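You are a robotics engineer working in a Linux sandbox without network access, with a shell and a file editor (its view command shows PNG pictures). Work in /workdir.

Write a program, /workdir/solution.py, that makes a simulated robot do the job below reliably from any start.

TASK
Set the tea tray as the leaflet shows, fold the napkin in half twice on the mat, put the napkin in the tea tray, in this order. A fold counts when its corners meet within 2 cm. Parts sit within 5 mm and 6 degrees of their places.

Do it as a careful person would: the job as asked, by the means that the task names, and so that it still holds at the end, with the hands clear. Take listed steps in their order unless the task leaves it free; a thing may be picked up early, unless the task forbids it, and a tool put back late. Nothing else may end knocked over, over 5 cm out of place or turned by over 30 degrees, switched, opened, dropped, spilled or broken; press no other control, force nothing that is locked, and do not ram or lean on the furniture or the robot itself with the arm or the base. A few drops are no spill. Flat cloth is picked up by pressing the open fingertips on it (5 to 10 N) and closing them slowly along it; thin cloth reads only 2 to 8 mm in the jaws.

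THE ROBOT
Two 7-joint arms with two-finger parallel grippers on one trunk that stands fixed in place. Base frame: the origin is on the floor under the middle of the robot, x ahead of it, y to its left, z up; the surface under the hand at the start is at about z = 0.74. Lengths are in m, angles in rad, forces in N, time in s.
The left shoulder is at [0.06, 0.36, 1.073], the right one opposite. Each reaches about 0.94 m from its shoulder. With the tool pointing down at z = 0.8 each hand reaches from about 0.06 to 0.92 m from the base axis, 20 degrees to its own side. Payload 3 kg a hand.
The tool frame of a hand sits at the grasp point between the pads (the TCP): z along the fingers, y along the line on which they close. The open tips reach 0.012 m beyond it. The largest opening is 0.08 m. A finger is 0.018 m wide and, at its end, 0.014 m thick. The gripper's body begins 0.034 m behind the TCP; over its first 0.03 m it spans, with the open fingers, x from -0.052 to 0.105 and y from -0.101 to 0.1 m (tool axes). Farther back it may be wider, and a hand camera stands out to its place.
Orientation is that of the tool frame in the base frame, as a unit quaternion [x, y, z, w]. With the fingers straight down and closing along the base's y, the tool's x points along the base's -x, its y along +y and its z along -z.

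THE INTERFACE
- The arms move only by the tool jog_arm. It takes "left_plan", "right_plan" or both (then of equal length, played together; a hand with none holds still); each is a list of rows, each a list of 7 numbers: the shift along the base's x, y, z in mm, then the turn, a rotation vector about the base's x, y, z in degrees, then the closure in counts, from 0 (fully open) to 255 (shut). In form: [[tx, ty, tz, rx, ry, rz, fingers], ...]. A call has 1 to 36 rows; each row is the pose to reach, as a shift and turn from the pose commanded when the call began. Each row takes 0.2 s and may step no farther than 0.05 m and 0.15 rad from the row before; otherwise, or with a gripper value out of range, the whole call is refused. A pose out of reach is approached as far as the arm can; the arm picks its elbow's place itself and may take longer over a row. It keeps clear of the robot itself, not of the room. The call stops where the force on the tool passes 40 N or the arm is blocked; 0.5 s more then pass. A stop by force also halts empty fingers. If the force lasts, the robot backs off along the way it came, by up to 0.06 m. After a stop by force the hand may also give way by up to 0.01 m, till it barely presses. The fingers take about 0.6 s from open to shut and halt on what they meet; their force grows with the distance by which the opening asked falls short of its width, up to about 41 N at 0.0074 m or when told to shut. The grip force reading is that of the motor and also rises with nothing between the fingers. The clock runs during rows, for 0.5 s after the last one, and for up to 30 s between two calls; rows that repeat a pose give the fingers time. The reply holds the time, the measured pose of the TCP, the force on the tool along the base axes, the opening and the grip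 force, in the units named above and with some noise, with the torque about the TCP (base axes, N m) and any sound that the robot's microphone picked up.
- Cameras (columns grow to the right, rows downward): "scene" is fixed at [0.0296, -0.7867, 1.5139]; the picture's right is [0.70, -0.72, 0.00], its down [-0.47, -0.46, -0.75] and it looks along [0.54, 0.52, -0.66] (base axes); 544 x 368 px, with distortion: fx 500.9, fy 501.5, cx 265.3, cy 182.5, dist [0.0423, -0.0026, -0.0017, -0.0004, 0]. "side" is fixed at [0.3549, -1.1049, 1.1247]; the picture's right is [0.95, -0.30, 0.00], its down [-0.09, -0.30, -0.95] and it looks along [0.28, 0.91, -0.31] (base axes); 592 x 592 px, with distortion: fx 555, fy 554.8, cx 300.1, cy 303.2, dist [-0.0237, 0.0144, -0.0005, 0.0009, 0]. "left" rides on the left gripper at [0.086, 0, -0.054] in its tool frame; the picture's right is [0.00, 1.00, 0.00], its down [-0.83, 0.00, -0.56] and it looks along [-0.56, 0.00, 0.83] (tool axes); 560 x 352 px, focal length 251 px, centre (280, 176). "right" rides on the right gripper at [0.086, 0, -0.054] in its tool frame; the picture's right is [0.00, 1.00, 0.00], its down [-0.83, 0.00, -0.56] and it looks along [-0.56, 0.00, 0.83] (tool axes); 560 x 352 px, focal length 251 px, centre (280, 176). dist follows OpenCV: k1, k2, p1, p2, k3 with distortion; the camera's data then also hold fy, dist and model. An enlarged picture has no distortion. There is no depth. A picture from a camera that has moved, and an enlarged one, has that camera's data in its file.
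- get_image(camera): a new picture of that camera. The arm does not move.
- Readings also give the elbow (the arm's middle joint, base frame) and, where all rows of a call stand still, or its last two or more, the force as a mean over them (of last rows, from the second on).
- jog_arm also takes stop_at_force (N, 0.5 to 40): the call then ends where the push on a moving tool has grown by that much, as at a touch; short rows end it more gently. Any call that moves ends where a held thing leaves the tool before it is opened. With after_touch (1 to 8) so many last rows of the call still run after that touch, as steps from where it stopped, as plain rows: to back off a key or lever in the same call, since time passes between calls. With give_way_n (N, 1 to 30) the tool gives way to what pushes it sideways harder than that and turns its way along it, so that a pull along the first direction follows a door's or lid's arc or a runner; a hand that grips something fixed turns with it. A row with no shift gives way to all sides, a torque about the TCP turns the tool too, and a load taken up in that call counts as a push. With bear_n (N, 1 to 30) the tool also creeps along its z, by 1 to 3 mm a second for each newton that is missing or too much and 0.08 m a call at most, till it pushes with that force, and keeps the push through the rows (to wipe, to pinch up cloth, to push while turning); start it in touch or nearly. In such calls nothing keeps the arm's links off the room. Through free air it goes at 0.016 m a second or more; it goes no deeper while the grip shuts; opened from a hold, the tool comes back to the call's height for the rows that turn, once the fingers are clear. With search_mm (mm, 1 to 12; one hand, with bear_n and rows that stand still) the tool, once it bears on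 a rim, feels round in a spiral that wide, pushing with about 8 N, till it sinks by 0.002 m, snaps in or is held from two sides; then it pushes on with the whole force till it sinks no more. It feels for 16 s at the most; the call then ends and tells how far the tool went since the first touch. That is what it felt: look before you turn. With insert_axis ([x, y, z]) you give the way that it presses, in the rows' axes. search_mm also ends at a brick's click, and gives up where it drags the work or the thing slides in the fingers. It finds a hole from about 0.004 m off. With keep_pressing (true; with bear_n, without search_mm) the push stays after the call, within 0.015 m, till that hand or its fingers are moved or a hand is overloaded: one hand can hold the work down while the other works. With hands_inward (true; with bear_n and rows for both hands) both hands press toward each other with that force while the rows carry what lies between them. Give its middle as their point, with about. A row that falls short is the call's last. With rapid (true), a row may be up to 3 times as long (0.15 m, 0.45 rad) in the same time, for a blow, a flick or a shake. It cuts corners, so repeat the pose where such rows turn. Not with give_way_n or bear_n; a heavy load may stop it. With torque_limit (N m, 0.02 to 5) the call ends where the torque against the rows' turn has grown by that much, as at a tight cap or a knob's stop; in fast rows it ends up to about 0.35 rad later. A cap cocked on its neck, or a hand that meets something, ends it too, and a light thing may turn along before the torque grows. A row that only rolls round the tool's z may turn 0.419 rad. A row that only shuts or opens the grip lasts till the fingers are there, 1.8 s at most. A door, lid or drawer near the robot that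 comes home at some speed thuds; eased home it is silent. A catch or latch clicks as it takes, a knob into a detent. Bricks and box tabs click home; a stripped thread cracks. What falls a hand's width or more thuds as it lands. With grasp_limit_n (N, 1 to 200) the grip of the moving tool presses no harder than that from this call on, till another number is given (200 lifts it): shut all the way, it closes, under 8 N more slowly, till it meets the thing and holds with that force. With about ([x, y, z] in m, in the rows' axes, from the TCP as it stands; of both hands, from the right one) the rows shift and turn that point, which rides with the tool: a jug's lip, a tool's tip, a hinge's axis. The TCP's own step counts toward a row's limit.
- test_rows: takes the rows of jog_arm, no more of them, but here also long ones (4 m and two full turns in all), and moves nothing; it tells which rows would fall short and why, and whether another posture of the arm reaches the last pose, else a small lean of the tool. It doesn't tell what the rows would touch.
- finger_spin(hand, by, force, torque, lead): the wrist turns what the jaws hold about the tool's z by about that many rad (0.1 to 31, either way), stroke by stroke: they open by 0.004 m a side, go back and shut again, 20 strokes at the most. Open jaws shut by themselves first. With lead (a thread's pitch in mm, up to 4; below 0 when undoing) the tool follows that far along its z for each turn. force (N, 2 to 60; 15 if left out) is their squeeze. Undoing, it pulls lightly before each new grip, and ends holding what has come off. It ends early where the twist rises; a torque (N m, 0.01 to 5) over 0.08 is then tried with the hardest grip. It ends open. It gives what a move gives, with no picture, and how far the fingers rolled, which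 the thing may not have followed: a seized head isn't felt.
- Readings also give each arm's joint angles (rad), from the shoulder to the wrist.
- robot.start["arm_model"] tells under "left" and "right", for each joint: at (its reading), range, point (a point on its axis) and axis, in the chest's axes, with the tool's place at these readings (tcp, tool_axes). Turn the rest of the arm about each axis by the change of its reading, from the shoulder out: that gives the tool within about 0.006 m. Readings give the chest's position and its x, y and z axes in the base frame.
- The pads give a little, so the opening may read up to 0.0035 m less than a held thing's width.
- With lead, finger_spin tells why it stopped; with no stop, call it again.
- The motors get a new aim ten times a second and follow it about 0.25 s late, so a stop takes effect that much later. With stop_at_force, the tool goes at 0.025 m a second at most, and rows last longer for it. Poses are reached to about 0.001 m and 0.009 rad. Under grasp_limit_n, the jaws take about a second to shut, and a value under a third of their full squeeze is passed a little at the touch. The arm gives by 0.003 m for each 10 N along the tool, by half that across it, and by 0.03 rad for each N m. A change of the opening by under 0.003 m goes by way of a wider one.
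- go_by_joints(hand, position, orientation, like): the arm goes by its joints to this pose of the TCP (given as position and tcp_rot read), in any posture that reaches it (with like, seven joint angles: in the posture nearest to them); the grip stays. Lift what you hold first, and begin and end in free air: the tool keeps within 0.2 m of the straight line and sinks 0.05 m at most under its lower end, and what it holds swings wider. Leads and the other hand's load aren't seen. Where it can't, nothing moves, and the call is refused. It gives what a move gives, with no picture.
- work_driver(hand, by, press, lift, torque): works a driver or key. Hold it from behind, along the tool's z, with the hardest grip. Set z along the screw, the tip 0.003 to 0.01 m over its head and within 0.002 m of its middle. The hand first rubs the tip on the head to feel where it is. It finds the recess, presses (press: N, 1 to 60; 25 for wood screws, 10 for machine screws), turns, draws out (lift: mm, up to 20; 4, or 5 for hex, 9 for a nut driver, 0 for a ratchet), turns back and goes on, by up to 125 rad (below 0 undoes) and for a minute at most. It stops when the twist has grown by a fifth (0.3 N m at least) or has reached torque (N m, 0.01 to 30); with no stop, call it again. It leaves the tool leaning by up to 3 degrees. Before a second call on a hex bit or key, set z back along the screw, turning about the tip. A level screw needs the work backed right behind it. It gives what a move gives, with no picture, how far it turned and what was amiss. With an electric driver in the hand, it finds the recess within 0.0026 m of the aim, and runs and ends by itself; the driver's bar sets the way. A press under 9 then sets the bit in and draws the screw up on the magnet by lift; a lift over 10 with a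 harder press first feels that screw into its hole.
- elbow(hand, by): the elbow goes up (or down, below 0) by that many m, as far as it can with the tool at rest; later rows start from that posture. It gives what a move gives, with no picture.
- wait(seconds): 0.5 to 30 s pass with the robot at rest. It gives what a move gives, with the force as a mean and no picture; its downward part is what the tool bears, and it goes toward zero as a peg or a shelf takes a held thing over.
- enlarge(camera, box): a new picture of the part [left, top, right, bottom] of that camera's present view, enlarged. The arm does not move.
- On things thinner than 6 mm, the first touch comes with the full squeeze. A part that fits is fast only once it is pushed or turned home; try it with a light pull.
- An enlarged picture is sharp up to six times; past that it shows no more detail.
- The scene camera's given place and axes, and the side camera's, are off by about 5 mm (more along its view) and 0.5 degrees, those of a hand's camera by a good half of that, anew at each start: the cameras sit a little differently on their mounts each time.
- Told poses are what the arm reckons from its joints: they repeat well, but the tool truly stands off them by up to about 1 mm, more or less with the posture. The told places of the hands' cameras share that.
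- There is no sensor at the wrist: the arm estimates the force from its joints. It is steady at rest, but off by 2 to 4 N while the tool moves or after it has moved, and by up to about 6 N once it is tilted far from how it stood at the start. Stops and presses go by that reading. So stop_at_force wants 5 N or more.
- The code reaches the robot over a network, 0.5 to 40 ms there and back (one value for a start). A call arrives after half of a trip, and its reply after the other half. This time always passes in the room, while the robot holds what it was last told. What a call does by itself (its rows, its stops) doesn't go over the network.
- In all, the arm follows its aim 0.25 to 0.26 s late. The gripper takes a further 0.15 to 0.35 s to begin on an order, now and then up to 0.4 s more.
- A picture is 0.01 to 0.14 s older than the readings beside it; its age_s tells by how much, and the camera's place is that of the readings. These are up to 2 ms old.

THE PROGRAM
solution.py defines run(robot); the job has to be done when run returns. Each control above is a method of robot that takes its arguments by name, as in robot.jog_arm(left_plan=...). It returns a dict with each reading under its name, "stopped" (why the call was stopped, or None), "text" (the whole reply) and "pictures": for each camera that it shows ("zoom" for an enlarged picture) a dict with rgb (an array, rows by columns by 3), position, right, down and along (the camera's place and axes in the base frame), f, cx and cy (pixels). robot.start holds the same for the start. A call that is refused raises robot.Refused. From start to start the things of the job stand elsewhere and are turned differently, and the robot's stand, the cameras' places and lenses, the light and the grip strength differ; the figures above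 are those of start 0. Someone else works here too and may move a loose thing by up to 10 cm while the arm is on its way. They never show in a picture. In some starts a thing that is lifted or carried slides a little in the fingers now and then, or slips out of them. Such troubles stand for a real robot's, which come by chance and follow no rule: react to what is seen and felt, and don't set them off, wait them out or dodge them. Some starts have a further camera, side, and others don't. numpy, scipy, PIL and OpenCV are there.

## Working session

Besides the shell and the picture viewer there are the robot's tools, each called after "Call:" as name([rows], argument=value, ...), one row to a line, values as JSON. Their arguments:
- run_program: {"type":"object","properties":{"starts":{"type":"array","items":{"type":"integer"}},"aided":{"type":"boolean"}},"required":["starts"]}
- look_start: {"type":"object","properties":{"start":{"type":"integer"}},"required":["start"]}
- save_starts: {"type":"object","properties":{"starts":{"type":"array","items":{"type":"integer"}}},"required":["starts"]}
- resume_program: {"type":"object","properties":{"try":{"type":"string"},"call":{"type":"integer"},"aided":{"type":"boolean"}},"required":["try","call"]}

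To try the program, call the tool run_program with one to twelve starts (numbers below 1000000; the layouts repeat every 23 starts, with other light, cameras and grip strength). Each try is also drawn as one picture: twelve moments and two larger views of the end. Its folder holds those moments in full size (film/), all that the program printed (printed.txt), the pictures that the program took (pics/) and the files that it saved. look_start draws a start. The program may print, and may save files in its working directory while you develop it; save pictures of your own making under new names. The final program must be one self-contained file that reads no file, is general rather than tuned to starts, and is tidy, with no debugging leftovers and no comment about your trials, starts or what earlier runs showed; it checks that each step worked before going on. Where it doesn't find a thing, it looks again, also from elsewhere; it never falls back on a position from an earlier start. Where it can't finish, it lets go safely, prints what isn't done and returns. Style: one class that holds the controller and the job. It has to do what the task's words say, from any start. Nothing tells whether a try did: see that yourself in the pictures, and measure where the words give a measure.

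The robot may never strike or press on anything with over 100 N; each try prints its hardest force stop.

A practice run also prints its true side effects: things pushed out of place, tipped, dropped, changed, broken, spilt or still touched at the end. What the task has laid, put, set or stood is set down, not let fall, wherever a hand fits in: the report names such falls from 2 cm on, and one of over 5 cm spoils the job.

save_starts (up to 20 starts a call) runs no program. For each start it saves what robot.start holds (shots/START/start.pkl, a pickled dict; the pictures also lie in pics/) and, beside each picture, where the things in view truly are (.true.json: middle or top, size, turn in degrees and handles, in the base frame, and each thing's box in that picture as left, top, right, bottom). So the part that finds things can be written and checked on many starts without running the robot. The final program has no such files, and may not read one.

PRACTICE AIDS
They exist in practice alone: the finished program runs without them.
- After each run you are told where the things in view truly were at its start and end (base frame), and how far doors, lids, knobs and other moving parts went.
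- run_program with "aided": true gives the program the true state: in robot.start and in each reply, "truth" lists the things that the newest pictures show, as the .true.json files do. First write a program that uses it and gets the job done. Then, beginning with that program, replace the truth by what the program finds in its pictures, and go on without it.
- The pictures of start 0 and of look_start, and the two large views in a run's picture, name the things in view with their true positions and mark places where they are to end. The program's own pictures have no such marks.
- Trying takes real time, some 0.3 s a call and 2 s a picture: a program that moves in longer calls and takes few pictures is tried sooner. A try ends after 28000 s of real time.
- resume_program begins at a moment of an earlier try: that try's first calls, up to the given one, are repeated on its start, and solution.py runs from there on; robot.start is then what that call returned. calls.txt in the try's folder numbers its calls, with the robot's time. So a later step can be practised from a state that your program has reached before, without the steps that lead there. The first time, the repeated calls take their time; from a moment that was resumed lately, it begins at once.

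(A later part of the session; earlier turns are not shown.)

```bash
cd /workdir; cat src/7_cloth.py; cat src/7_fold.py
```

```text
    # ---------------------------------------------------------------- planning a lay

    def assignments(self, name):
        """The ways to give the holds of a lay to the hands."""
        return [(self.tray_hand,)] if name == "drag" else list(itertools.permutations(HANDS, len(LAYS[name]["holds"])))

    @staticmethod
    def handy(hand, xy, yaw):
        """The yaw, taken round to where the wrist has its range at that place."""
        return wrap(yaw, heading(xy - SHOULDER[hand][:2]) - 45 * SIDE[hand])

    @staticmethod
    def crowding(room, wanted=0.015):
        return 20 * np.maximum(wanted - room, 0) + 200 * np.maximum(min(wanted, 0) - room, 0)

    def pinches(self, name, hold, hand, grips, wanted=0.015):
        """The poses, by flip and tilt, in which the hand can take the grips (x, y, yaw), and what each costs.

        Near its shoulder the arm is too stiff to bear gently on the mat.
        """
        lay, xy = LAYS[name], grips[..., None, None, :2]
        tilts, flips = vec(*lay["tilts"][hold]), vec(*lay["flips"])[:, None]
        yaw = self.handy(hand, xy, grips[..., None, None, 2] + flips)
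        poses = pose(xy, PINCH_Z, yaw, tilts[:, None] * unit(yaw), lay["opening"])
        stiff = 12 * np.maximum(0.44 - length(xy - SHOULDER[hand][:2]), 0)
        return poses, self.crowding(self.slack({hand: poses}), wanted) + stiff + 0.0002 * ((tilts - tilts[0]) ** 2 + flips)

    def footprint(self, name, sites):
        """Points of the napkin as it lies after the lay at these sites."""
        back, front, half = LAYS[name]["covers"]
        x, y = grid(np.linspace(back, front, 5), np.linspace(-half, half, 5))
        return placed(sites[..., None, :], np.c_[x, y, 0 * x])[..., :2]

    def sites(self, name):
        """The best frames (x, y, yaw) for a lay, with their costs: on the mat, clear of things, good for the next grips."""
        lay = LAYS[name]
        to_end = (-np.mean(lay["covers"][:2]), 0, 0)
        if name not in self.best_sites:
            x, y, yaw = grid(np.linspace(-0.12, 0.08, 11), np.linspace(-0.15, 0.15, 11), np.arange(0, 360, 15))
            sites = placed(placed(self.mat, np.c_[x, y, yaw]), to_end)
            cloth = self.footprint(name, sites)
            overhang = np.maximum((abs((cloth - self.mat[:2]) @ axes(self.mat[2]).T) - self.mat_half).max(-1) + 0.015, 0)
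            off_table = np.maximum(self.table[0] - cloth, cloth - self.table[1]).max(-1)
            room = np.minimum(self.room(at_height(cloth, CLOTH_Z + 0.01)), -off_table).min(-1)
            costs = ((6 if lay["exact"] else 2) * (overhang.max(-1) + 3 * overhang.mean(-1))
                     + 0.5 * self.crowding(room, 0.04) + 0.3 * np.hypot(x, y))
            best = self.varied(sites, costs, 1500)
            sites, costs = sites[best], costs[best] + self.strain(name, sites[best])
            best = self.varied(sites, costs, 600)
            sites, costs = sites[best], costs[best]
            costs += 1.5 * np.concatenate([self.ease(lay["then"][0], placed(some[:, None], lay["then"][1:]))
                                           for some in np.array_split(sites, 12)])
            if name == "second":
                costs += 0.3 * (1 - (unit(sites[:, 2] + 45) * normed(self.tray[:2] - sites[:, :2])).sum(1))
            best = self.varied(sites, costs, 200)
            self.best_sites[name] = sites[best], costs[best] - self.strain(name, sites[best])
        return self.best_sites[name]

    @staticmethod
    def varied(sites, costs, count):
        """Picks that many cheap sites, and among them some of every yaw that is not too dear."""
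        better = ((sites[:, None, 2] == sites[:, 2]) & (costs < costs[:, None])).sum(1)
        return np.argsort(costs + 15 * better / count)[:count]

    def strain(self, name, sites):
        """What the hardest end of the lay's way costs the hands at each site."""
        lay, costs = LAYS[name], {}
        ends = vec(lay["way"][0], lay["way"][-1])
        for (hold, (aside, yaw)), hand in itertools.product(enumerate(lay["holds"]), HANDS):
            places = placed(sites[:, None, None], [(x, aside, yaw) for x in ends[:, 0]])
            yaws = self.handy(hand, places[..., :2], places[..., 2] + vec(*lay["flips"])[:, None])
            costs[hold, hand] = self.leaned(hand, pose(places, ends[:, 1], yaws), lay["tilts"][hold][:1])[1].max(-1).min(-1)
        return np.min([sum(costs[pair] for pair in enumerate(hands)) for hands in self.assignments(name)], 0)

    def ease(self, name, grips):
        """What it costs to take each of these sets of grips with room to spare."""
        return np.min([self.first_poses(name, hands, grips, 0.028)[1].min((-1, -2)) for hands in self.assignments(name)], 0)

    def leaned(self, hand, poses, tilts, ahead=None):
        """The poses, each with the lean that suits it best, and what they cost; near the mat level tips are best."""
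        along = [tilt * unit(poses[..., 3]) for tilt in tilts]
        outward = normed(poses[..., :2] - SHOULDER[hand][:2])
        leans = along + [along[0] + angle * outward for angle in (12, 22, 32, 44)]
        leans = np.stack(leans + ([] if ahead is None else [along[0] + angle * ahead for angle in (-12, 12, 22)]), -2)
        options = pose(poses[..., None, :2], poses[..., None, 2], poses[..., None, 3], leans, 0)
        uneven = abs((leans * unit(options[..., 3] + 90)).sum(-1)) * (options[..., 2] < 0.78)
        costs = self.crowding(self.slack({hand: options})) + 0.0001 * length(leans - along[0][..., None, :]) ** 2 + 0.02 * uneven
        return pick_along(options, costs.argmin(-1)), costs.min(-1)

    def plan_lay(self, name, choices):
        """The best of the choices (cost, grips) for a lay: its site and each hand's poses from the pinch on; or None."""
        lay, options = LAYS[name], []
        for (cost, grips), hands in itertools.product(choices, self.assignments(name)):
            sites, site_costs = self.sites(name) if lay["covers"] else (placed(grips, (-lay["way"][0][0], 0, 0)), np.zeros(1))
            starts, start_costs = self.first_poses(name, hands, grips)
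            if start_costs.min() > 1.2:
                continue
            swing = wrap(sites[:, 2] - 90 - heading(grips[-1, :2] - grips[0, :2])) if len(hands) == 2 else 0 * site_costs
            totals, ways = (cost + site_costs + 2e-5 * swing ** 2)[:, None, None] + start_costs, []
            for hold, hand in enumerate(hands):
                aside, yaw = lay["holds"][hold]
                aside = np.sign(aside) * min(abs(aside), length(grips[0, :2] - grips[-1, :2]) / 2 + lay["widen"])
                places = placed(sites[:, None], [(x, aside, yaw) for x, _ in lay["way"]])[:, None]
                twist = wrap(sites[:, 2] + yaw - grips[hold, 2] - swing)
                first = starts[hand][:, 0, 3] if hold == 0 else starts[hand][0, :, 3]
                yaws = (first + (swing + twist)[:, None])[..., None]
                if len(hands) == 1:
                    yaws = self.handy(hand, places[..., -1:, :2], yaws)
                way, costs = self.leaned(hand, pose(places, vec(*lay["way"])[:, 1], yaws), lay["tilts"][hold])
                totals = totals + np.expand_dims(costs.max(-1), 2 - hold)
                ways.append(way)
            if len(hands) == 2:
                room = self.slack(dict(zip(hands, (ways[0][:, :, None], ways[1][:, None]))))
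                totals += self.crowding(room.min(-1), 0.008)
            else:
                totals -= 0.4 * SIDE[hands[0]] * (sites[:, 1, None, None] + grips[0, 1])
            for site, *flips in np.transpose(np.unravel_index(np.argsort(totals, None)[:8], totals.shape)):
                options.append((totals[(site, *flips)], sites[site], grips,
                                {hand: [starts[hand][tuple(flips)], *ways[hold][site, flips[hold]]] for hold, hand in enumerate(hands)}))
        plans = []
        for cost, site, grips, ways in sorted(options, key=lambda option: option[0])[:16]:
            ways = self.lifted(name, ways)
            rows = self.rows({hand: way[0] for hand, way in ways.items()}, ways, 0.1, 30)
            idle = {OTHER[hand]: self.aside(OTHER[hand], own) for hand, own in rows.items() if len(rows) == 1}
            cost += self.crowding(self.slack({**rows, **idle}).min(), 0.005)
            plans.append(dict(cost=cost, site=site, grips=grips, ways=ways, idle=idle, done=False))
        return min((plan for plan in plans if plan["cost"] < 7), key=lambda plan: plan["cost"], default=None)

    def first_poses(self, name, hands, grips, wanted=0.015):
        """The best poses for taking the grips, and their costs, by the flip of the first hand and of the second."""
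        poses, costs = {}, 0
        for hold, hand in enumerate(hands):
            own, own_costs = self.pinches(name, hold, hand, grips[..., hold, :], wanted)
            others = (-3, -1) if hold == 0 else (-4, -2)
            poses[hand] = np.expand_dims(own, (others[0] - 1, others[1] - 1))
            costs = costs + np.expand_dims(own_costs, others)
        shape = (*costs.shape[:-2], -1)
        together = self.crowding(self.between(*(self.arm(hand, own) for hand, own in poses.items())), 0.004) if len(hands) == 2 else 0
        poses = {hand: np.broadcast_to(own, (*costs.shape, 7)).reshape(*shape, 7) for hand, own in poses.items()}
        costs = (costs + together).reshape(shape)
        return {hand: pick_along(own, costs.argmin(-1)) for hand, own in poses.items()}, costs.min(-1)

    def lifted(self, name, ways):
        """The ways with the poses that lead from the pinch up to where the napkin hangs, turning about the hands' middle."""
        ends = np.array([way[:2] for way in ways.values()])
        middles, spans = ends[..., :2].mean(0), ends[0, :, :2] - ends[-1, :, :2]
        swing = wrap(heading(spans[1]) - heading(spans[0]))
        shares = vec(0, 0, 0.2, 0.4, 0.6, 0.8)
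        heights = vec(0.2, 0.9, 1, 1, 1, 1) if LAYS[name]["exact"] else vec(0.1, 0.4, 0.7, 0.9, 1, 1)
        line = np.interp(shares, (0, 1), length(spans))[:, None] * unit(heading(spans[0]) + shares * swing)
        result = {}
        for hold, (hand, way) in enumerate(ways.items()):
            xy = middles[0] + shares[:, None] * (middles[1] - middles[0]) + (0.5 - hold) * line
            poses = pose(xy, way[0][2] + heights * (way[1][2] - way[0][2]), way[0][3] + shares * (way[1][3] - way[0][3]))
            result[hand] = np.array([way[0], *self.leaned(hand, poses, [way[0][4:6] @ unit(way[0][3])])[0], *way[1:]])
        return result

    def trails(self, grip, ends, area, half):
        """The curves (x, y, heading) on which the folded napkin is best drawn from the grip to one of the ends, and their costs.

        It has to swing clear of things, is not to be pushed, and is to come to lie within `half` of the frame `area`.
        """
        end, leave, arrive, out, back = grid(range(len(ends)), (-80, -40, 0, 40, 80), (-60, -30, 0, 30, 60), (0.15, 0.35, 0.6), (0.2, 0.4, 0.6, 0.85))
        ends, span = ends[end], length(ends[end, :2] - grip[:2])
        controls = np.stack(np.broadcast_arrays(grip[:2], grip[:2] + (out * span)[:, None] * unit(grip[2] + leave),
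                                                ends[:, :2] - (back * span)[:, None] * unit(ends[:, 2] + arrive), ends[:, :2]), 1)
        share, power = np.linspace(0, 1, 25)[:, None], np.arange(4)
        trails = at_height(vec(1, 3, 3, 1) * share ** power * (1 - share) ** power[::-1] @ controls, grip[2])
        for before, now in zip(trails.transpose(1, 0, 2), trails.transpose(1, 0, 2)[1:]):
            now[:, 2] = wrap(heading(now[:, :2] - before[:, :2] + DRAG_PIVOT * unit(before[:, 2])), before[:, 2])
        steps = np.diff(trails[..., :2], axis=1)
        pushed = np.maximum(0.2 * length(steps) - (steps * unit(trails[:, 1:, 2])).sum(-1), 0).sum(1)
        cloth = placed(trails[:, ::2, None], DRAG_OUTLINE)[..., :2]
        brushed = np.maximum(0.015 - self.room(at_height(cloth, 0.775), ["tray"]), 0)
        off_table = np.maximum(np.maximum(self.table[0] - cloth, cloth - self.table[1]).max(-1), 0)
        overhang = np.maximum((abs((cloth[:, -1] - area[:2]) @ axes(area[2]).T) - half).max(-1) + vec(0, 0, 0, 0, 0.018)[[*range(5)] * 2], 0)
        far = np.maximum(length(trails[..., :2] - SHOULDER[self.tray_hand][:2]).max(1) - 0.8, 0)
        costs = (length(steps).sum(1) + 25 * pushed + 4 * (brushed + 0.5 * off_table).sum((1, 2)) + 30 * overhang.max(1) + 15 * far
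                 + 0.002 * abs(np.diff(trails[..., 2])).sum(1))
        best = np.argsort(costs)[:160]
        return trails[best], costs[best]

    def plan_drag(self, grip, ends, area, half):
        """The best of the trails that the arm can follow, as the plan of a lay; or None."""
        hand, (trails, costs) = self.tray_hand, self.trails(grip, ends, area, half)
        starts, start_costs = self.first_poses("drag", [hand], grip[None] + vec(0, 0, 90))
        to_go = np.cumsum(length(np.diff(trails[:, ::-1, :2], axis=1, prepend=trails[:, -1:, :2])), 1)[:, ::-1]
        heights = np.minimum(np.interp(self.room(at_height(trails, 0.79), ["tray"]), (0.03, 0.07), (0.865, 0.815)),
                             np.interp(to_go, (0, 0.05, 0.1, 0.16), (0.775, 0.8, 0.82, 0.87)))
        wanted = starts[hand][:, 0, 3, None, None] + trails[..., 2] - grip[2]
        middle = heading(trails[..., :2] - SHOULDER[hand][:2]) - 45 * SIDE[hand]
        yaws = np.clip(wanted, middle - 146, middle + 146)
        ways, way_costs = self.leaned(hand, pose(trails, heights, yaws)[:, :, 2::2], (0,), unit(trails[:, 2::2, 2]))
        totals = start_costs[:, :1] + costs + way_costs.max(-1) + 2 * way_costs.mean(-1) + 0.0006 * abs(wanted - yaws).max(-1) ** 2
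        plans = []
        for flip, index in np.transpose(np.unravel_index(np.argsort(totals, None)[:6], totals.shape)):
            start = starts[hand][flip, 0]
            way = {hand: np.array([start, shifted(start, z=0.03, opening=0), *ways[flip, index]])}
            rows = self.rows({hand: start}, way, 0.1, 30)
            idle = {OTHER[hand]: self.aside(OTHER[hand], rows[hand])}
            cost = totals[flip, index] + self.crowding(self.slack({**rows, **idle}).min(), 0.0)
            plans.append(dict(cost=cost, site=trails[index, -1], grips=grip[None] + vec(0, 0, 90), ways=way, idle=idle, done=False))
        return min((plan for plan in plans if plan["cost"] < 14), key=lambda plan: plan["cost"], default=None)

    # ---------------------------------------------------------------- handling the napkin

    def lay(self, name, cloth, choices):
        return self.carry_out(name, cloth, self.plan_lay(name, choices))

    def carry_out(self, name, cloth, plan):
        """Pinches the napkin as planned, lifts it and lays it down.

        Returns None if that is out of reach; else the plan, in which "done" tells whether it was carried out.
        """
        if not plan:
            return None
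        lay, ways = LAYS[name], plan["ways"]
        above = {hand: self.within_reach(hand, shifted(way[0], z=0.095)) for hand, way in ways.items()}
        if not self.travel({**above, **plan["idle"]}, low=0.86):
            return None
        grips = {hand: self.aim_grip(lay, hold, hand, way[0], plan["grips"][hold, 2], cloth)
                 for hold, (hand, way) in enumerate(ways.items())}
        if None in grips.values():
            return plan
        if self.pinch(grips, lay["force"]):
            rows = self.rows(self.aim, {hand: way[1:] for hand, way in ways.items()}, lay["speed"])
            if lay["exact"] and len(ways) == 2:
                planned, actual = (length(a[:2] - b[:2]) for a, b in ([way[0] for way in ways.values()], self.aim.values()))
                rows = self.narrowed(rows, np.minimum(np.arange(len(rows["left"])) / 8, 1) * (planned - actual) / 2)
            plan["done"] = self.draw(rows, name != "drag")
        if plan["done"] and lay["covers"]:
            self.napkin = self.footprint(name, plan["site"])
        self.let_go(list(ways), plan["done"] * lay["leave"] * unit(plan["site"][2]), lay["press"])
        return plan

    def aim_grip(self, lay, hold, hand, down, yaw, cloth):
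        """Corrects a planned pinch by a close look; returns how it is to be made, or None if the napkin has been moved."""
        near = self.flatten(self.picture(hand), down[:2], 0.2)
        offset = self.offset(cloth, near, down[:2], lay["exact"])
        if offset is None:
            return None
        down, inward = shifted(down, offset), yaw + 90 * lay["sweep"]
        if lay["depths"]:
            tilt = np.radians(down[4:6] @ unit(inward))
            bearing = 0.012 * np.sin(tilt) - 0.009 * np.clip(tilt / 0.12, -1, 1)
            down[:2] = self.border(near, down[:2] + 0.02 * unit(inward), inward + 180) + (lay["depths"][hold] - bearing) * unit(inward)
        sweep = lay["sweep"] * lay["opening"] / 2000 * unit(inward)
        down = shifted(down, -sweep)
        pads = placed(down[[0, 1, 3]], [(0, side * (0.005 + lay["opening"] / 2000), 0) for side in (-1, 1)])
        bare = not lay["exact"] and not (self.read(near, pads[None, :, :2])[..., 0] > 0.5).any()
        return dict(down=down, sweep=sweep, bare=bare, layers=lay["layers"][hold], thick=lay["thick"])

    @staticmethod
    def narrowed(rows, by):
        """The rows of both hands, each hand brought that much nearer to the other."""
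        inward = normed(rows["right"][:, :2] - rows["left"][:, :2]) * np.reshape(by, (-1, 1))
        return {hand: shifted(own, SIDE[hand] * inward) for hand, own in rows.items()}

    def draw(self, rows, back):
        """Carries the cloth along the rows; tells whether it got to the end.

        It goes on after a slide, and with the hands nearer together if the cloth is taut; after a bump or a loss it may go back.
        """
        reached = 0
        for _ in range(6):
            stopped = self.play({hand: own[reached:] for hand, own in rows.items()})
            holding = min(map(self.width, rows)) > 0.0006
            if not stopped:
                return holding
            reached += np.argmin(sum(length(own[reached:, :3] - self.aim[hand][:3]) for hand, own in rows.items()))
            across = normed(self.aim["right"][:3] - self.aim["left"][:3])
            taut = len(rows) == 2 and min(SIDE[hand] * across @ self.now[hand + "_force"] for hand in rows) > 4
            if taut:
                rows = self.narrowed(rows, 0.018)
            self.move({hand: [own[reached]] for hand, own in rows.items()}, 0.1)
            if not holding or not (taut or "left the tool" in stopped):
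                break
        if back:
            self.play({hand: own[reached::-1] for hand, own in rows.items()})
        return False

    def offset(self, cloth, near, at, exact):
        """How far from `at` a close view shows that spot of the napkin; None if the napkin has been moved."""
        steps = np.arange(-0.045, 0.046, 0.003)
        offsets = np.stack(grid(steps, steps), -1)
        shows, red = np.nan_to_num(self.read(cloth, at + offsets[None])[0]).T
        score, place = self.fit_patch(near, vec(*at, 0), offsets, red, shows, ((0.006, 2), (0.0012, 0.5)))
        if score > 0.55:
            return place[:2] - at
        there = np.nanmean(self.read(near, at + 0.3 * offsets[None])[..., 0]) > 0.3
        return np.zeros(2) if there and not exact else None

    def skimming(self, poses, gap):
        """The poses at the height where the fingertips pass that far above the mat."""
        along, across = (np.radians(abs((poses[..., 4:6] * unit(poses[..., 3] + turn)).sum(-1))) for turn in (0, 90))
        tips = 0.012 * np.cos(np.hypot(along, across)) + 0.009 * np.sin(along) + (0.014 + poses[..., 6] / 2000) * np.sin(across)
        return shifted(poses, z=MAT_Z + tips + gap - poses[..., 2])

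    def pinch(self, grips, force):
        """Presses the open fingers on the cloth, closes them along it and lifts a little; tells whether all grips are sound.

        Hands whose pads stand astride a narrow end, on the bare mat, close just above it.
        """
        shares = np.r_[0, np.linspace(0, 1, 8), 1, 1, 1]
        for attempt in range(3):
            downs = {hand: shifted(grip["down"], opening=grip["down"][6] + 4 * attempt) for hand, grip in grips.items()}
            self.move({hand: [self.skimming(down, gap) for gap in (0.05, 0.012)[min(attempt, 1):]] for hand, down in downs.items()}, 0.1)
            for hand, down in downs.items():
                self.touch(hand, self.skimming(down, 0.0015 - 0.0004 * attempt if grips[hand]["bare"] else -0.003)[2], 5)
            rows = {hand: shifted(self.aim[hand], shares[:, None] * grips[hand]["sweep"], opening=(1 - shares) * down[6])
                    for hand, down in downs.items()}
            pressing = {hand: own for hand, own in rows.items() if not grips[hand]["bare"]}
            if pressing and not self.play(pressing, grasp_limit_n=200, bear_n=force, insert_axis=[0, 0, -1]):
                rows = {hand: own for hand, own in rows.items() if hand not in pressing}
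            for hand, own in rows.items():
                own[:, 2] = max(self.aim[hand][2], self.skimming(own[0], 0.0007)[2])
                own[:, 6] = np.minimum(own[:, 6], 1000 * self.width(hand))
            if rows:
                self.play(rows, grasp_limit_n=200)
            self.play({hand: shifted(self.aim[hand], z=vec(1, 1, 1, 1, 2, 3, 4) * 0.0035) for hand in grips})
            for hand, grip in grips.items():
                if LEAST_WIDTH[1] < self.width(hand) < LEAST_WIDTH[grip["layers"]]:
                    self.regrip(hand)
            grips = {hand: grip for hand, grip in grips.items() if not LEAST_WIDTH[grip["layers"]] < self.width(hand) < grip["thick"]}
            if not grips:
                return True
            self.move({hand: [self.skimming(self.aim[hand], 0.002)] for hand in grips}, 0.05)
            self.play({hand: shifted(self.aim[hand], opening=shares * downs[hand][6]) for hand in grips})
        return False

    def regrip(self, hand):
        """Lets go of a pleat in the lower layer and takes it again farther in, where the upper layer lies over it."""
        inward = unit(self.aim[hand][3])
        self.move({hand: [shifted(self.aim[hand], z=-0.011)]}, 0.05)
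        self.play({hand: shifted(self.aim[hand], opening=vec(14, 14))})
        up = shifted(self.aim[hand], z=0.022)
        over = pose(up[:2] + 0.009 * inward, up[2], up[3], 8 * inward, 30)
        self.move({hand: [up, over]}, 0.1)
        self.touch(hand, self.skimming(over, 0.003)[2], 5)
        self.play({hand: shifted(self.aim[hand], opening=vec(22, 14, 6, 0, 0))}, grasp_limit_n=200)
        self.move({hand: [shifted(self.aim[hand], z=0.011)]}, 0.03)

    def let_go(self, hands, shift, press):
        """Opens the hands, if asked to with the tips on the cloth so that they spread its pleat, and takes them up.

        Over a long shift they open only a little, so that the rear finger lays the pinched end flat.
        """
        shares = np.r_[np.linspace(0, 1, 6), 1]
        openings = 46 * shares if length(shift) < 0.03 else np.minimum(80 * shares, 16)
        rows = {hand: shifted(self.aim[hand], shares[:, None] * shift, opening=openings) for hand in hands}
        if press:
            rows = {hand: self.skimming(own, 0.002) for hand, own in rows.items()}
            self.move({hand: [own[0]] for hand, own in rows.items()}, 0.03)
        if self.play(rows):
            self.set_fingers(dict.fromkeys(hands, 46))
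        self.rise(hands, 0.09)

    def stroke(self, lines):
        """Slides shut fingertips over the cloth along one line of points or two at once; tells whether they reach."""
        yaw, tilt = grid(np.arange(0, 360, 15), (0, 11, 22, 32, -12, -24, -34, -44))
        options = []
        for hands in itertools.permutations(HANDS, len(lines)):
            ways, costs = {hand: self.rest(hand) for hand in HANDS}, np.zeros((1, 1))
            for hand, (start, *more) in zip(hands, lines):
                yaws = self.handy(hand, start, yaw)
                poses = pose(np.array([start, start, *more])[:, None], PINCH_Z, yaws, tilt[:, None] * unit(yaws), 0)
                poses[0, :, 2] += 0.06
                arm = start - SHOULDER[hand][:2]
                jam = 0.33 * (normed(np.diff([start, *more], axis=0)) @ arm).max() / (arm @ arm)
                own = (self.crowding(self.slack({hand: poses}).min(0)) + 0.0002 * tilt ** 2 + 1.5 * max(jam - 0.5, 0)
                       + 0.0005 * abs(yaws - self.rest(hand)[3]) - 0.2 * SIDE[hand] * start[1])
                best = np.expand_dims(np.argsort(own)[:20], HANDS.index(OTHER[hand]))
                ways[hand], costs = poses[:, best], costs + own[best]
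            costs = costs + self.crowding(self.slack(ways, apart=0.04 * (len(lines) == 1)).min(0))
            ways = dict(zip(HANDS, np.broadcast_arrays(*ways.values())))
            best = np.unravel_index(costs.argmin(), costs.shape)
            options.append((costs[best], {hand: ways[hand][(slice(None), *best)] for hand in hands}))
        cost, ways = min(options, key=lambda option: option[0])
        if cost > 1.2 or not self.travel({hand: ways[hand][0] if hand in ways else self.rest(hand) for hand in HANDS}):
            return False
        self.move({hand: [self.skimming(way[1], 0.009)] for hand, way in ways.items()}, 0.1)
        for hand, way in ways.items():
            self.touch(hand, self.skimming(way[1], -0.005)[2], 5)
        self.move({hand: shifted(self.aim[hand], (way[2:] - way[1])[:, :2]) for hand, way in ways.items()}, 0.04,
                  bear_n=5, insert_axis=[0, 0, -1])
        self.rise(list(ways), 0.06)
        return True
```

```bash
cd /workdir; cat src/8_run.py; cat src/5_tins.py
```

```text
    # ---------------------------------------------------------------- spreading the napkin out

    def halve(self):
        """Works the napkin open till it lies flat, and makes the first fold; returns that fold or None."""
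        strokes, flicks, stretched, last, tried = 0, 0, [], None, 0
        for _ in range(45):
            cloth = self.look_at_napkin()
            share, tucked = cloth["area"] / NAPKIN ** 2, self.tucked(cloth, 0.84 - 0.004 * tried)
            edges = self.middles(cloth) if not tucked and share > max(0.97 - 0.015 * tried, 0.9) else []
            if edges:
                plan, fold = self.fold_first(cloth, edges)
                if fold:
                    return fold
                if plan or self.recentre(cloth):
                    continue
            if tucked and share > 0.96 - 0.02 * min(strokes, 3) and flicks < 4:
                flicks += 1
                if self.free_corner(cloth, tucked):
                    continue
            if share > 0.7 and strokes < (6 if share > 0.93 else 4 if last == "square" or share > 0.88 else 2):
                strokes, tried = strokes + 1, tried + 1
                if self.smooth(cloth, stretched) or self.recentre(cloth):
                    continue
            if last == "sheet" and self.part_layers(cloth):
                last = None
                continue
            strokes, flicks, stretched = 0, 0, []
            last = next((name for name, choices in self.ways_to_open(cloth) if self.lay(name, cloth, choices)), None)
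        return None

    def tucked(self, cloth, clear):
        """The worst tip that doesn't look like a corner of the plaid or, ending a short side, not clearly so; or None."""
        quad = self.quad(cloth)
        tips = np.array([corner["tip"] for corner in quad])
        sides = np.minimum(*(length(tips - np.roll(tips, step, 0)) for step in (1, -1)))
        return min((corner for corner, side in zip(quad, sides) if corner["score"] < (clear if side < NAPKIN - 0.007 else 0.66)),
                   key=lambda corner: corner["score"], default=None)

    def smooth(self, cloth, stretched):
        """Pulls the worse diagonal long from both ends; one that is in `stretched` already is dragged by its better end."""
        quad = self.quad(cloth)
        good, bad = min((sorted(quad[first::2], key=lambda tip: -tip["score"]) for first in (0, 1)),
                        key=lambda ends: length(ends[0]["at"] - ends[1]["at"]) + 0.02 * ends[1]["score"])
        way, short = normed(good["at"] - bad["at"]), max(0.467 - length(good["at"] - bad["at"]), 0)
        a, b = (tip["at"] + 0.022 * tip["inward"] for tip in (good, bad))
        if all(abs(way @ done) < 0.7 for done in stretched):
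            stretched.append(way)
            pull = (short / 2 + 0.008) * way
            options = [[(a, a + (1 + share) * pull), (b, b - (1 - share) * pull)] for share in (0, -1, 1)]
        else:
            stretched.clear()
            pull = min(0.1, 2 * short + 0.025) * way
            options = [[(a, a + pull)], [(a, a + 0.6 * pull)], [(b, b - pull)]]
        return any(map(self.stroke, options))

    def free_corner(self, cloth, tip):
        """Lifts the cloth behind a tip, so that a corner that is tucked under it drops out, and strokes it outward."""
        inward = normed(cloth["inside"].mean(0) - tip["at"])
        if not self.lay("corner", cloth, [(0, vec(*(tip["at"] + 0.058 * inward), heading(inward))[None])]):
            return False
        at = min((other["at"] for other in self.quad(self.look_at_napkin())), key=lambda at: length(at - tip["at"]))
        self.stroke([(at + 0.012 * inward, at - 0.025 * inward)])
        return True

    def recentre(self, cloth):
        """Drags a napkin that lies open to the place where the hands work on it best."""
        site = self.sites("sheet")[0][0]
        starts = np.array([tip["at"] + 0.03 * tip["inward"] for tip in self.quad(cloth)])
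        arms = starts - starts.mean(0)
        ends = self.footprint("sheet", site).mean(0) + arms @ axes(wrap(site[2] + 45 - heading(arms[0] - arms[2]), 0, 90))
        lines = sorted(zip(starts, ends), key=lambda line: (line[0] - line[1]) @ (line[0] - starts.mean(0)))
        return length(ends - starts).max() > 0.025 and (self.stroke(lines[:2]) or self.stroke(lines[:1]))

    def triangle(self, cloth):
        """The two ends of the outline's longest span and the point farthest from it, each with the way into the cloth."""
        inside = cloth["inside"]
        hull = cv2.convexHull(inside.astype(np.float32))[:, 0].astype(float)
        spans = length(hull[:, None] - hull)
        ends = hull[list(np.unravel_index(spans.argmax(), spans.shape))]
        heights = abs((hull - ends[0]) @ unit(heading(ends[1] - ends[0]) + 90))
        tips = [dict(at=tip, inward=normed(inside[length(inside - tip) < 0.05].mean(0) - tip)) for tip in (*ends, hull[heights.argmax()])]
        return tips, spans.max() > 0.39, heights.max() > 0.17

    def part_layers(self, cloth):
        """Where the napkin is doubled along a diagonal, draws the upper tip off the lower one."""
        (_, _, apex), long, high = self.triangle(cloth)
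        start = apex["at"] + 0.055 * apex["inward"]
        return long and high and cloth["area"] < 0.6 * NAPKIN ** 2 and self.stroke([(start, start - 0.08 * apex["inward"])])

    def ways_to_open(self, cloth):
        """The lays that may open the napkin further, the most promising first, each with its choices of grips."""
        def grip(tip):
            inward = normed(tip["edges"].sum(0)) if "edges" in tip else tip["inward"]
            return vec(*(tip["at"] + 0.036 * inward), heading(inward))

        corners = [dict(corner, cost=4 * (0.9 - corner["score"])) for corner in cloth["corners"] if corner["score"] > 0.68]
        pairs = []
        for mixed, plain in itertools.permutations(corners, 2):
            differ = mixed["begins"] != plain["begins"]
            if np.ptp(mixed["begins"]) > 0 and differ.sum() == 1 and length(mixed["at"] - plain["at"]) < NAPKIN + 0.02:
                pairs.append((mixed["cost"] + plain["cost"], (mixed, plain) if differ[1] else (plain, mixed)))
        tips, long, high = self.triangle(cloth)
        if long:
            ends = np.array([tip["at"] for tip in tips[:2]])
            sides = [corner for corner in corners if 0.12 < min(length(corner["at"] - ends)) and max(length(corner["at"] - ends)) < NAPKIN + 0.02]
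            for side, end in itertools.product(sides or [dict(tips[2], cost=0.6)] * int(high), tips[:2]):
                bulk_on_right = (end["at"] - side["at"]) @ unit(grip(side)[2] + 90) > 0
                pairs.append((side["cost"] + 0.4, (side, end) if bulk_on_right else (end, side)))
        if cloth["area"] > 0.55 * NAPKIN ** 2:
            quad, pairs, choices = self.quad(cloth), [], []
            for index in range(4):
                before, a, b, after = (quad[index - back] for back in (3, 2, 1, 0))
                cost = 4 * (0.9 - max(a["score"], b["score"])) + 1.5 * (0.9 - min(a["score"], b["score"])) + 12 * abs(0.32 - length(a["at"] - b["at"]))
                along = normed(b["at"] - a["at"])
                sides = normed(after["at"] - b["at"]), normed(before["at"] - a["at"])
                pairs.append((cost, (b, a)))
                choices.append((cost, np.array([[*(tip["at"] + 0.024 * (side - sign * along)), heading(side) + 90 * sign]
                                                for tip, side, sign in zip((b, a), sides, (1, -1))])))
            if cloth["area"] > 0.66 * NAPKIN ** 2:
                yield "square", choices
        yield "sheet", [(cost, np.array([grip(tip) for tip in pair])) for cost, pair in sorted(pairs, key=lambda pair: pair[0])[:4]]
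        if long:
            yield "triangle", [(0, np.array([grip(tip) for tip in pair])) for pair in (tips[:2], tips[1::-1])]
        yield "rope", [(tip.get("cost", 1.5), grip(tip)[None]) for tip in corners + tips]
        inner = cloth["inside"][np.argsort(length(cloth["inside"] - vec(0.55, self.mat[1])))[len(cloth["inside"]) // 20]]
        yield "rope", [(0, vec(*inner, yaw)[None]) for yaw in (0, 60, 120)]

    # ---------------------------------------------------------------- folding the napkin

    def fold_first(self, cloth, edges):
        """Lifts the flat napkin by the middles of two opposite edges and lays it down doubled; returns plan and fold.

        The grips are a little off the middle, so that the lower layer shows and the next pinch can take both.
        """
        options = [option for a, b, begins in edges for option in ((a, b, self.next_corner(begins, 2)), (b, a, begins))]
        choices = [(cost, np.array([placed(left, (0.0045, inset, 90)), placed(right, (-0.0045, inset, 90))]))
                   for cost, inset in ((0, 0.022), (1.5, 0.044)) for left, right, _ in options]
        plan = self.lay("first", cloth, choices)
        if not plan or not plan["done"]:
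            return plan, None
        begins = next(option[2] for option, (_, grips) in zip(2 * options, choices) if grips is plan["grips"])
        return plan, dict(facing=plan["site"][2], begins=begins, long=NAPKIN)

    def trim(self, fold):
        """Pulls the top layer of the doubled napkin till its corners fit and the lower edge shows; tells if it made a stroke."""
        frame, shown, aside = axes(fold["facing"]), -fold["gaps"][:, 0], fold["gaps"][1, 1]
        worse = 0 if shown[0] > shown[2] else 2
        if abs(aside) > 0.007:
            index = 0 if aside > 0 else 2
            inside, pull = 0.024, (min(0.004 - shown[index], 0), aside)
        elif shown[worse] > 0.011:
            index, inside, pull = worse, 0.024, (0.004 - shown[worse], 0)
        elif fold["widths"].max() > 0.01:
            index, inside, pull = 2 * fold["widths"].argmax(), 0.1, (fold["widths"].max() + 0.003, 0)
        elif shown[1] > 0.013:
            index, inside, pull = 1, 0.024, (0.009 - shown[1], 0)
        elif shown[1] < 0.007:
            index, inside, pull = 1, 0.1, (0.014 - shown[1], 0)
        else:
            return False
        start = fold["tops"][index] + vec(inside, 0.024 * (index - 1)) @ frame
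        return self.stroke([(start, start + vec(*pull) @ frame)])

    def quarter(self, fold):
        """Lifts the doubled napkin by the middles of its fold and of its open edge and lays it down; returns the fold or None."""
        for attempt in range(10):
            fold = self.read_fold(self.look_at_napkin(), fold)
            if not fold or abs(fold["widths"]).max() > 0.045:
                return None
            if attempt < 6 and self.trim(fold):
                continue
            if abs(fold["widths"] + 0.003).max() > 0.018:
                return None
            cloth, facing = fold["cloth"], fold["facing"]
            begins, frame = self.next_corner(fold["begins"], -1), axes(facing)
            _, far = self.fit_plaid(cloth, vec(*(fold["tops"][1] + NAPKIN / 2 * frame[0]), facing - 90), begins,
                                    (-0.033, 0.033), (-0.06, -0.024), 0.009)
            near = fold["tops"][1] + vec(0.02, fold["gaps"][1, 1] / 2) @ frame
            grips = np.array([[*(self.border(cloth, far[:2] - 0.04 * frame[0], facing) - 0.013 * frame[0]), facing + 180],
                              [*(self.border(cloth, near, facing + 180) + 0.009 * frame[0]), facing]])
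            plan = self.lay("second", cloth, [(0, grips + vec(*(0.005 * frame[1]), 0))])
            if not plan:
                return None
            if plan["done"]:
                return dict(facing=plan["site"][2], begins=begins, long=NAPKIN / 2)
        return None

    def even(self, fold):
        """Works on the twice folded napkin till its four corners meet; returns the fold, or None if they don't.

        A drag by the closed corner lines the layers up behind it, and a stroke moves the top one.
        """
        for attempt in range(5):
            fold = self.read_fold(self.look_at_napkin(toward=fold["facing"] + 225), fold)
            if not fold:
                return None
            frame, ((_, left), _, (shown, right)), longer = axes(fold["facing"]), fold["gaps"], fold["widths"][1]
            apart = np.hypot(max(longer, 0) - min(shown, 0), max(left, 0) - min(right, 0))
            if apart < (0.014 if attempt < 3 else 0.018) and fold["scores"][1] > 0.7:
                return fold
            if attempt == 4 or apart > 0.07:
                break
            if attempt % 3 == 0 and self.ground(self.napkin.mean(0)) == MAT_Z:
                turns = fold["facing"] + np.arange(-75, 166, 30)
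                fold = self.drag(fold, at_height(self.napkin.mean(0) + 0.19 * unit(turns), turns), self.mat, self.mat_half)
                continue
            pull = vec(longer if longer > -shown else min(shown + 0.003, 0), left + right + 0.003)
            start = fold["tops"][2] + vec(0.09 if pull[0] > 0 else 0.024, 0.024 if pull[1] < 0 else 0.07) @ frame
            self.stroke([(start, start + pull @ frame)])
        return None

    def drag(self, fold, ends, area, half):
        """Draws the folded napkin by its closed corner to one of the ends, within that area; returns the fold as it then faces."""
        hand, inside, way = self.tray_hand, fold["cloth"]["inside"], fold["facing"] + 45
        depths = (inside @ unit(way)).max() - inside @ unit(way)
        grip = vec(*(inside[depths < 0.012].mean(0) - (DRAG_DEPTH - 0.008) * unit(way)), way)
        plan = self.carry_out("drag", fold["cloth"], self.plan_drag(grip, ends, area, half))
        if not plan:
            return fold
        place = plan["site"] if plan["done"] else vec(*self.aim[hand][:2], way + self.aim[hand][3] - plan["ways"][hand][0][3])
        self.napkin = placed(place, DRAG_OUTLINE)[:, :2]
        return dict(fold, facing=place[2] - 45)

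    def stow(self, fold):
        """Draws the folded napkin over the rim into the tray; tells whether it lies well there."""
        turns = np.outer((-1, 1), (35, 50, 65, 90, 115, 130, 145)).ravel()
        for _ in range(5):
            self.look_at_tray()
            middle = placed(self.tray, (*COMPARTMENT, 0))
            fold = self.even(self.drag(fold, placed(middle, at_height(0.088 * unit(turns), turns)), middle, COMPARTMENT_HALF))
            if not fold:
                break
            if (abs((self.napkin - middle[:2]) @ axes(middle[2]).T) < COMPARTMENT_HALF + 0.012).all():
                return True
        return False

    def place_napkin(self):
        """Folds the napkin twice and lays it in the tray; a fold that doesn't hold is opened and made anew."""
        for _ in range(6):
            fold = self.halve()
            fold = fold and self.quarter(fold)
            fold = fold and self.even(fold)
            if fold and self.stow(fold):
                return
        raise RuntimeError("its corners do not meet")

    # ---------------------------------------------------------------- the job

    def clear_hands(self):
        """Sets down whatever the hands still hold, opens them and takes them out of the way."""
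        for hand in HANDS:
            if self.width(hand) > 0.001 and self.aim[hand][6] == 0:
                self.touch(hand, PINCH_Z)
                self.set_fingers({hand: 1000 * self.width(hand) + 14})
                self.load[hand] = None
        self.rise([hand for hand in HANDS if self.aim[hand][2] < 0.9] or HANDS[:1], 0.08)
        if self.wall is not None:
            self.travel({hand: self.rest(hand) for hand in HANDS})

    def run(self):
        steps = [("find the things", self.survey), ("set the tray", self.set_tray),
                 ("fold the napkin twice and lay it in the tray", self.place_napkin), ("check the tray", self.set_tray)]
        try:
            while steps:
                steps[0][1]()
                del steps[0]
        except Exception as trouble:
            print(f"Not done: {', '.join(name for name, _ in steps)} ({trouble}).")
        self.clear_hands()


def run(robot):
    TeaTrayJob(robot).run()
    # ---------------------------------------------------------------- setting the tray

    def set_tray(self):
        for _ in range(3):
            for name in PARTS:
                self.seat(name)
            if self.tray_is_set():
                return
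        raise RuntimeError("the parts do not stay in their pockets")

    def seated(self, name):
        return name in self.parts and length(self.parts[name][:2] - self.pocket(name)) < 0.0055

    def tray_is_set(self):
        """Looks at the tray, from more sides if need be; a part that doesn't show in its pocket counts as lost."""
        unseen = set(PARTS)
        for shift in ((0.05, 0), (0.1, 0.09), (0.1, -0.09)):
            picture = self.look_at_tray(shift)
            sightings = {name: self.find_part(picture, name, self.pocket(name), 0.006) for name in unseen}
            unseen = {name for name, found in sightings.items() if not found or length(found[1][:2] - self.pocket(name)) > 0.0055}
            if not unseen:
                return True
        self.parts = {name: foot for name, foot in self.parts.items() if name not in unseen}
        return False

    def seat(self, name):
        """Brings one part into its pocket, by way of a free spot if the hand at the tray can't reach it."""
        for attempt in range(24):
            if name not in self.parts:
                self.search(attempt)
            elif self.seated(name):
                return
            else:
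                hand, target = self.tray_hand, at_height(self.pocket(name), TRAY_FLOOR_Z)
                room, hold, grip = self.plan_carry(hand, name, target)
                far = length(self.parts[name][:2] - SHOULDER[hand][:2]) > 0.74
                if room < 0.003 or (far and abs(hold[1]) > 15) or self.parts[name][1] * SIDE[hand] < -0.26:
                    target = self.relay_spot(name)
                    options = [(*self.plan_carry(side, name, target), side) for side in HANDS
                               if self.parts[name][1] * SIDE[side] > -0.26]
                    room, hold, grip, hand = max(options, key=lambda option: option[0])
                if room < -0.008:
                    del self.parts[name]
                elif self.pick(hand, name, grip):
                    self.put(hand, name, hold, target)
        raise RuntimeError(f"the {name} is not in its pocket")

    def search(self, attempt=0):
        """Looks over the whole table again for the tray and the loose parts, from another side at each attempt."""
        pictures, yaw = [], (0, -35, 35)[attempt % 3]
        for ahead, lean in ((0.46, -14), (0.6, 0)):
            self.travel({hand: pose((ahead, 0.29 * SIDE[hand]), 1.17, yaw * SIDE[hand], (lean, 0)) for hand in HANDS})
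            pictures += [self.picture(hand) for hand in HANDS]
        self.find_loose_things(pictures)

    def look_at_tray(self, shift=(0.0, 0.0)):
        """Finds the tray anew, looking at a point that is shifted from its middle; returns the picture."""
        for attempt in range(3):
            target = self.tray[:2] + shift @ axes(self.tray[2])
            picture = self.view([self.tray_hand], target, self.outline(self.tray, TRAY_HALF, 4)[0], 0.44, enlarged=False)
            score, place = self.fit_tray(picture, self.tray, 0.006, 2)
            if score > 0.5:
                self.place_tray(place)
            if score > 0.5 or self.find_tray([picture]):
                return picture
            self.search(attempt)
        raise RuntimeError("the tray was not found")

    def grips(self, hand, name, foot, depths, tilts, spare):
        """Grips on the part standing at `foot`, by depth, tilt and yaw, and the room that each leaves."""
        radius, height, _ = PARTS[name]
        depth, tilt, yaw = np.meshgrid(depths, tilts, np.arange(-210, 211, 7.5), indexing="ij")
        poses = pose(foot, foot[2] + height - depth, yaw, tilt[..., None] * unit(yaw), min(80, 2000 * radius + spare))
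        room = np.minimum(self.slack({hand: poses}, [name]), self.slack({hand: shifted(poses, z=0.06)}, [name]))
        palm = 0.031 - depth * np.cos(np.radians(tilt)) - radius * abs(np.sin(np.radians(tilt)))
        return poses, np.where(palm > 0.002, np.minimum(room, 0.02), -1)

    def plan_carry(self, hand, name, target):
        """The hold (depth, tilt) that suits both where the part stands and the target, its room, and the grip."""
        depths, tilts = vec(0.012, 0.016, 0.02), np.arange(-40, 41, 5.0)
        poses, here = self.grips(hand, name, self.parts[name], depths, tilts, 20)
        _, there = self.grips(hand, name, target, depths, tilts, 12)
        yaws = poses[0, 0, :, 3]
        room = np.minimum(here[..., None], there[..., None, :])
        worth = (room + 0.15 * (here[..., None] + there[..., None, :]) + 0.5 * depths[:, None, None, None]
                 - 0.0002 * abs(tilts + 2)[:, None, None]
                 - 1.5e-5 * (abs(yaws[:, None] - yaws) + abs(yaws[:, None] - self.aim[hand][3])))
        best = np.unravel_index(np.argmax(worth), worth.shape)
        return room[best], (depths[best[0]], tilts[best[1]]), poses[best[:3]]

    def relay_spot(self, name):
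        """A free and level spot that both hands reach."""
        radius, height, _ = PARTS[name]
        spots = self.plane(self.table.mean(0), (self.table[1] - self.table[0]) / 2 - 0.06, 0.02, TABLE_Z).reshape(-1, 3)
        spots = spots[abs(spots[:, 1]) < 0.23]
        mat_edge = (abs((spots[:, :2] - self.mat[:2]) @ axes(self.mat[2]).T) - self.mat_half).max(1)
        free = self.room(spots + UP * 0.02, [name]) - radius - 0.025
        if len(self.napkin):
            free = np.minimum(free, length(spots[:, None, :2] - self.napkin).min(1) - radius - 0.025)
        keep = (abs(mat_edge) > radius + 0.006) & (free > -0.015) & (length(spots - self.parts[name]) > 0.04)
        spots, free = spots[keep], free[keep]
        if not len(spots):
            raise RuntimeError("there is no free spot on the table")
        yaws = np.arange(-180, 181, 30)
        poses = pose(spots[:, None], TABLE_Z + height - 0.016, yaws)
        reach = [self.slack({hand: poses}, [name]).max(1) for hand in HANDS]
        far = np.max([length(spots[:, :2] - SHOULDER[hand][:2]) for hand in HANDS], 0)
        worth = np.minimum(free, 0.025) + np.minimum(np.min(reach, 0), 0.02) - 0.03 * abs(far - 0.62)
        spot = spots[np.argmax(worth)]
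        return at_height(spot, self.ground(spot[:2]))

    def sight(self, hand, grip, above, z, angle):
        """A pose above the grip from which the camera sees the place under it, at height z, at that angle to the tool."""
        high, tilt = shifted(grip, z=above), grip[4:6] @ unit(grip[3])
        eye = self.turn(high).apply(CAMERA_PLACE)
        ahead = -eye[:2] @ unit(grip[3]) - (high[2] + eye[2] - z) * np.tan(np.radians(angle + tilt))
        shares = np.linspace(0, 1, 9)
        options = shifted(high, shares[:, None] * ahead * unit(grip[3]))
        return self.within_reach(hand, options[np.argmax(np.minimum(self.slack({hand: options}), 0.008) + 0.01 * shares)])

    def pick(self, hand, name, grip):
        """Looks at the part from above it, takes it and lifts it; tells whether the hand has it."""
        (radius, height, _), expected = PARTS[name], self.parts[name]
        goals = {hand: self.sight(hand, grip, 0.1, expected[2] + height, 16)}
        if length(self.aim[OTHER[hand]][:2] - grip[:2]) < 0.3:
            goals[OTHER[hand]] = self.rest(OTHER[hand])
        if not self.travel(goals, low=0.86):
            return False
        found = self.find_part(self.picture(hand), name, expected)
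        if not found:
            del self.parts[name]
            return False
        self.parts[name], moved = found[1], found[1] - expected
        if length(moved) > 0.008:
            return False
        grip = shifted(grip, moved, moved[2])
        if self.move({hand: [shifted(grip, z=0.075), shifted(grip, z=0.04)]}, 0.12) or self.move({hand: [grip]}, 0.05):
            self.rise([hand])
            return False
        self.set_fingers({hand: 0}, grasp_limit_n=22)
        if abs(self.width(hand) - 2 * radius) > 0.007:
            self.set_fingers({hand: 80})
            self.rise([hand])
            return False
        self.load[hand] = name
        self.move({hand: [shifted(self.aim[hand], z=0.025)]}, 0.05)
        return self.still_holds(hand)

    def still_holds(self, hand):
        """Tells whether the hand still has its part; if not, the part counts as lost."""
        name = self.load[hand]
        if abs(self.width(hand) - 2 * PARTS[name][0]) < 0.007:
            return True
        self.load[hand] = None
        self.parts.pop(name, None)
        self.rise([hand], 0.05)
        self.set_fingers({hand: 80})
        return False

    def hold_over(self, hand, name, hold, target):
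        """The pose in which the held part stands on the target."""
        poses, room = self.grips(hand, name, target, *hold, 12)
        return shifted(poses.reshape(-1, 7)[np.argmax(room - 1.5e-5 * abs(poses[..., 3] - self.aim[hand][3]))], opening=0)

    def carry(self, hand, goal, hold):
        """Takes the held part to the goal over the other parts; tells whether it got there."""
        goals = {hand: goal}
        if length(self.aim[OTHER[hand]][:2] - goal[:2]) < 0.35:
            goals[OTHER[hand]] = self.rest(OTHER[hand])
        arrived = self.travel(goals, 0.18, 0.83 + PARTS[self.load[hand]][1] - hold[0])
        return self.still_holds(hand) and arrived

    def put(self, hand, name, hold, target):
        """Sets the held part down at the target, which is its pocket or a free spot; failing that, wherever it can stand."""
        spots = [target, self.parts[name]]
        if target[2] == TRAY_FLOOR_Z:
            if self.insert(hand, name, hold):
                return self.release(hand, name, at_height(self.pocket(name), TRAY_FLOOR_Z))
            if self.load[hand]:
                spots[0] = self.relay_spot(name)
        for spot in spots:
            if not self.load[hand]:
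                break
            down = self.hold_over(hand, name, hold, spot)
            if self.carry(hand, shifted(down, z=0.09), hold):
                if not self.move({hand: [shifted(down, z=0.025)]}, 0.09):
                    self.touch(hand, down[2] - 0.006)
                if self.still_holds(hand):
                    self.release(hand, name, spot)
        if self.load[hand]:
            raise RuntimeError(f"there is no clear way for the {name}")
        if target[2] == TRAY_FLOOR_Z:
            self.parts.pop(name, None)

    def insert(self, hand, name, hold):
        """Lowers the held part into its pocket, feeling round for it if it lands on the rim; tells whether it is in."""
        for _ in range(3):
            down = self.hold_over(hand, name, hold, at_height(self.pocket(name), TRAY_FLOOR_Z))
            if not self.carry(hand, self.sight(hand, down, 0.13, POCKET_RIM_Z, 12), hold):
                return False
            score, place = self.fit_tray(self.picture(hand), self.tray, 0.006, 2)
            if score < 0.5:
                self.look_at_tray()
                continue
            self.place_tray(place)
            down = self.hold_over(hand, name, hold, at_height(self.pocket(name), TRAY_FLOOR_Z))
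            if not self.carry(hand, shifted(down, z=0.085), hold):
                return False
            if not self.move({hand: [shifted(down, z=0.03)]}, 0.06):
                self.touch(hand, down[2] - 0.004)
                met = self.aim[hand][2]
                if 0.007 < met - down[2] < 0.028:
                    self.play({hand: np.array([self.aim[hand]] * 4)}, bear_n=7, search_mm=4, insert_axis=[0, 0, -1])
                if self.aim[hand][2] < max(down[2] + 0.007, met - 0.01):
                    return self.still_holds(hand)
            self.rise([hand])
            self.still_holds(hand)
            break
        return False

    def release(self, hand, name, foot):
        """Lets go of the part, rises and sees that it stayed; one that clings to a finger is pressed off."""
        radius, height, _ = PARTS[name]
        self.set_fingers({hand: 2000 * radius + 12})
        down = self.aim[hand]
        self.load[hand], self.parts[name] = None, foot
        for _ in range(3):
            self.rise([hand], 0.075)
            picture = self.picture(hand)
            if self.find_part(picture, name, foot, 0.008):
                return
            between = self.plane(self.aim[hand], (0.008, 0.008), 0.004, self.aim[hand][2] - 0.015) - at_height(radius * unit(down[3]), 0)
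            if not np.nanmean(self.sample(dict(picture, clear=picture["clear"] | True), self.part_pixels(picture, name)[0], between)) > 0.8:
                break
            self.move({hand: [shifted(down, z=0.02)]}, 0.05)
            self.touch(hand, down[2] - 0.009, 22)
        if foot[2] != TRAY_FLOOR_Z:
            del self.parts[name]
```

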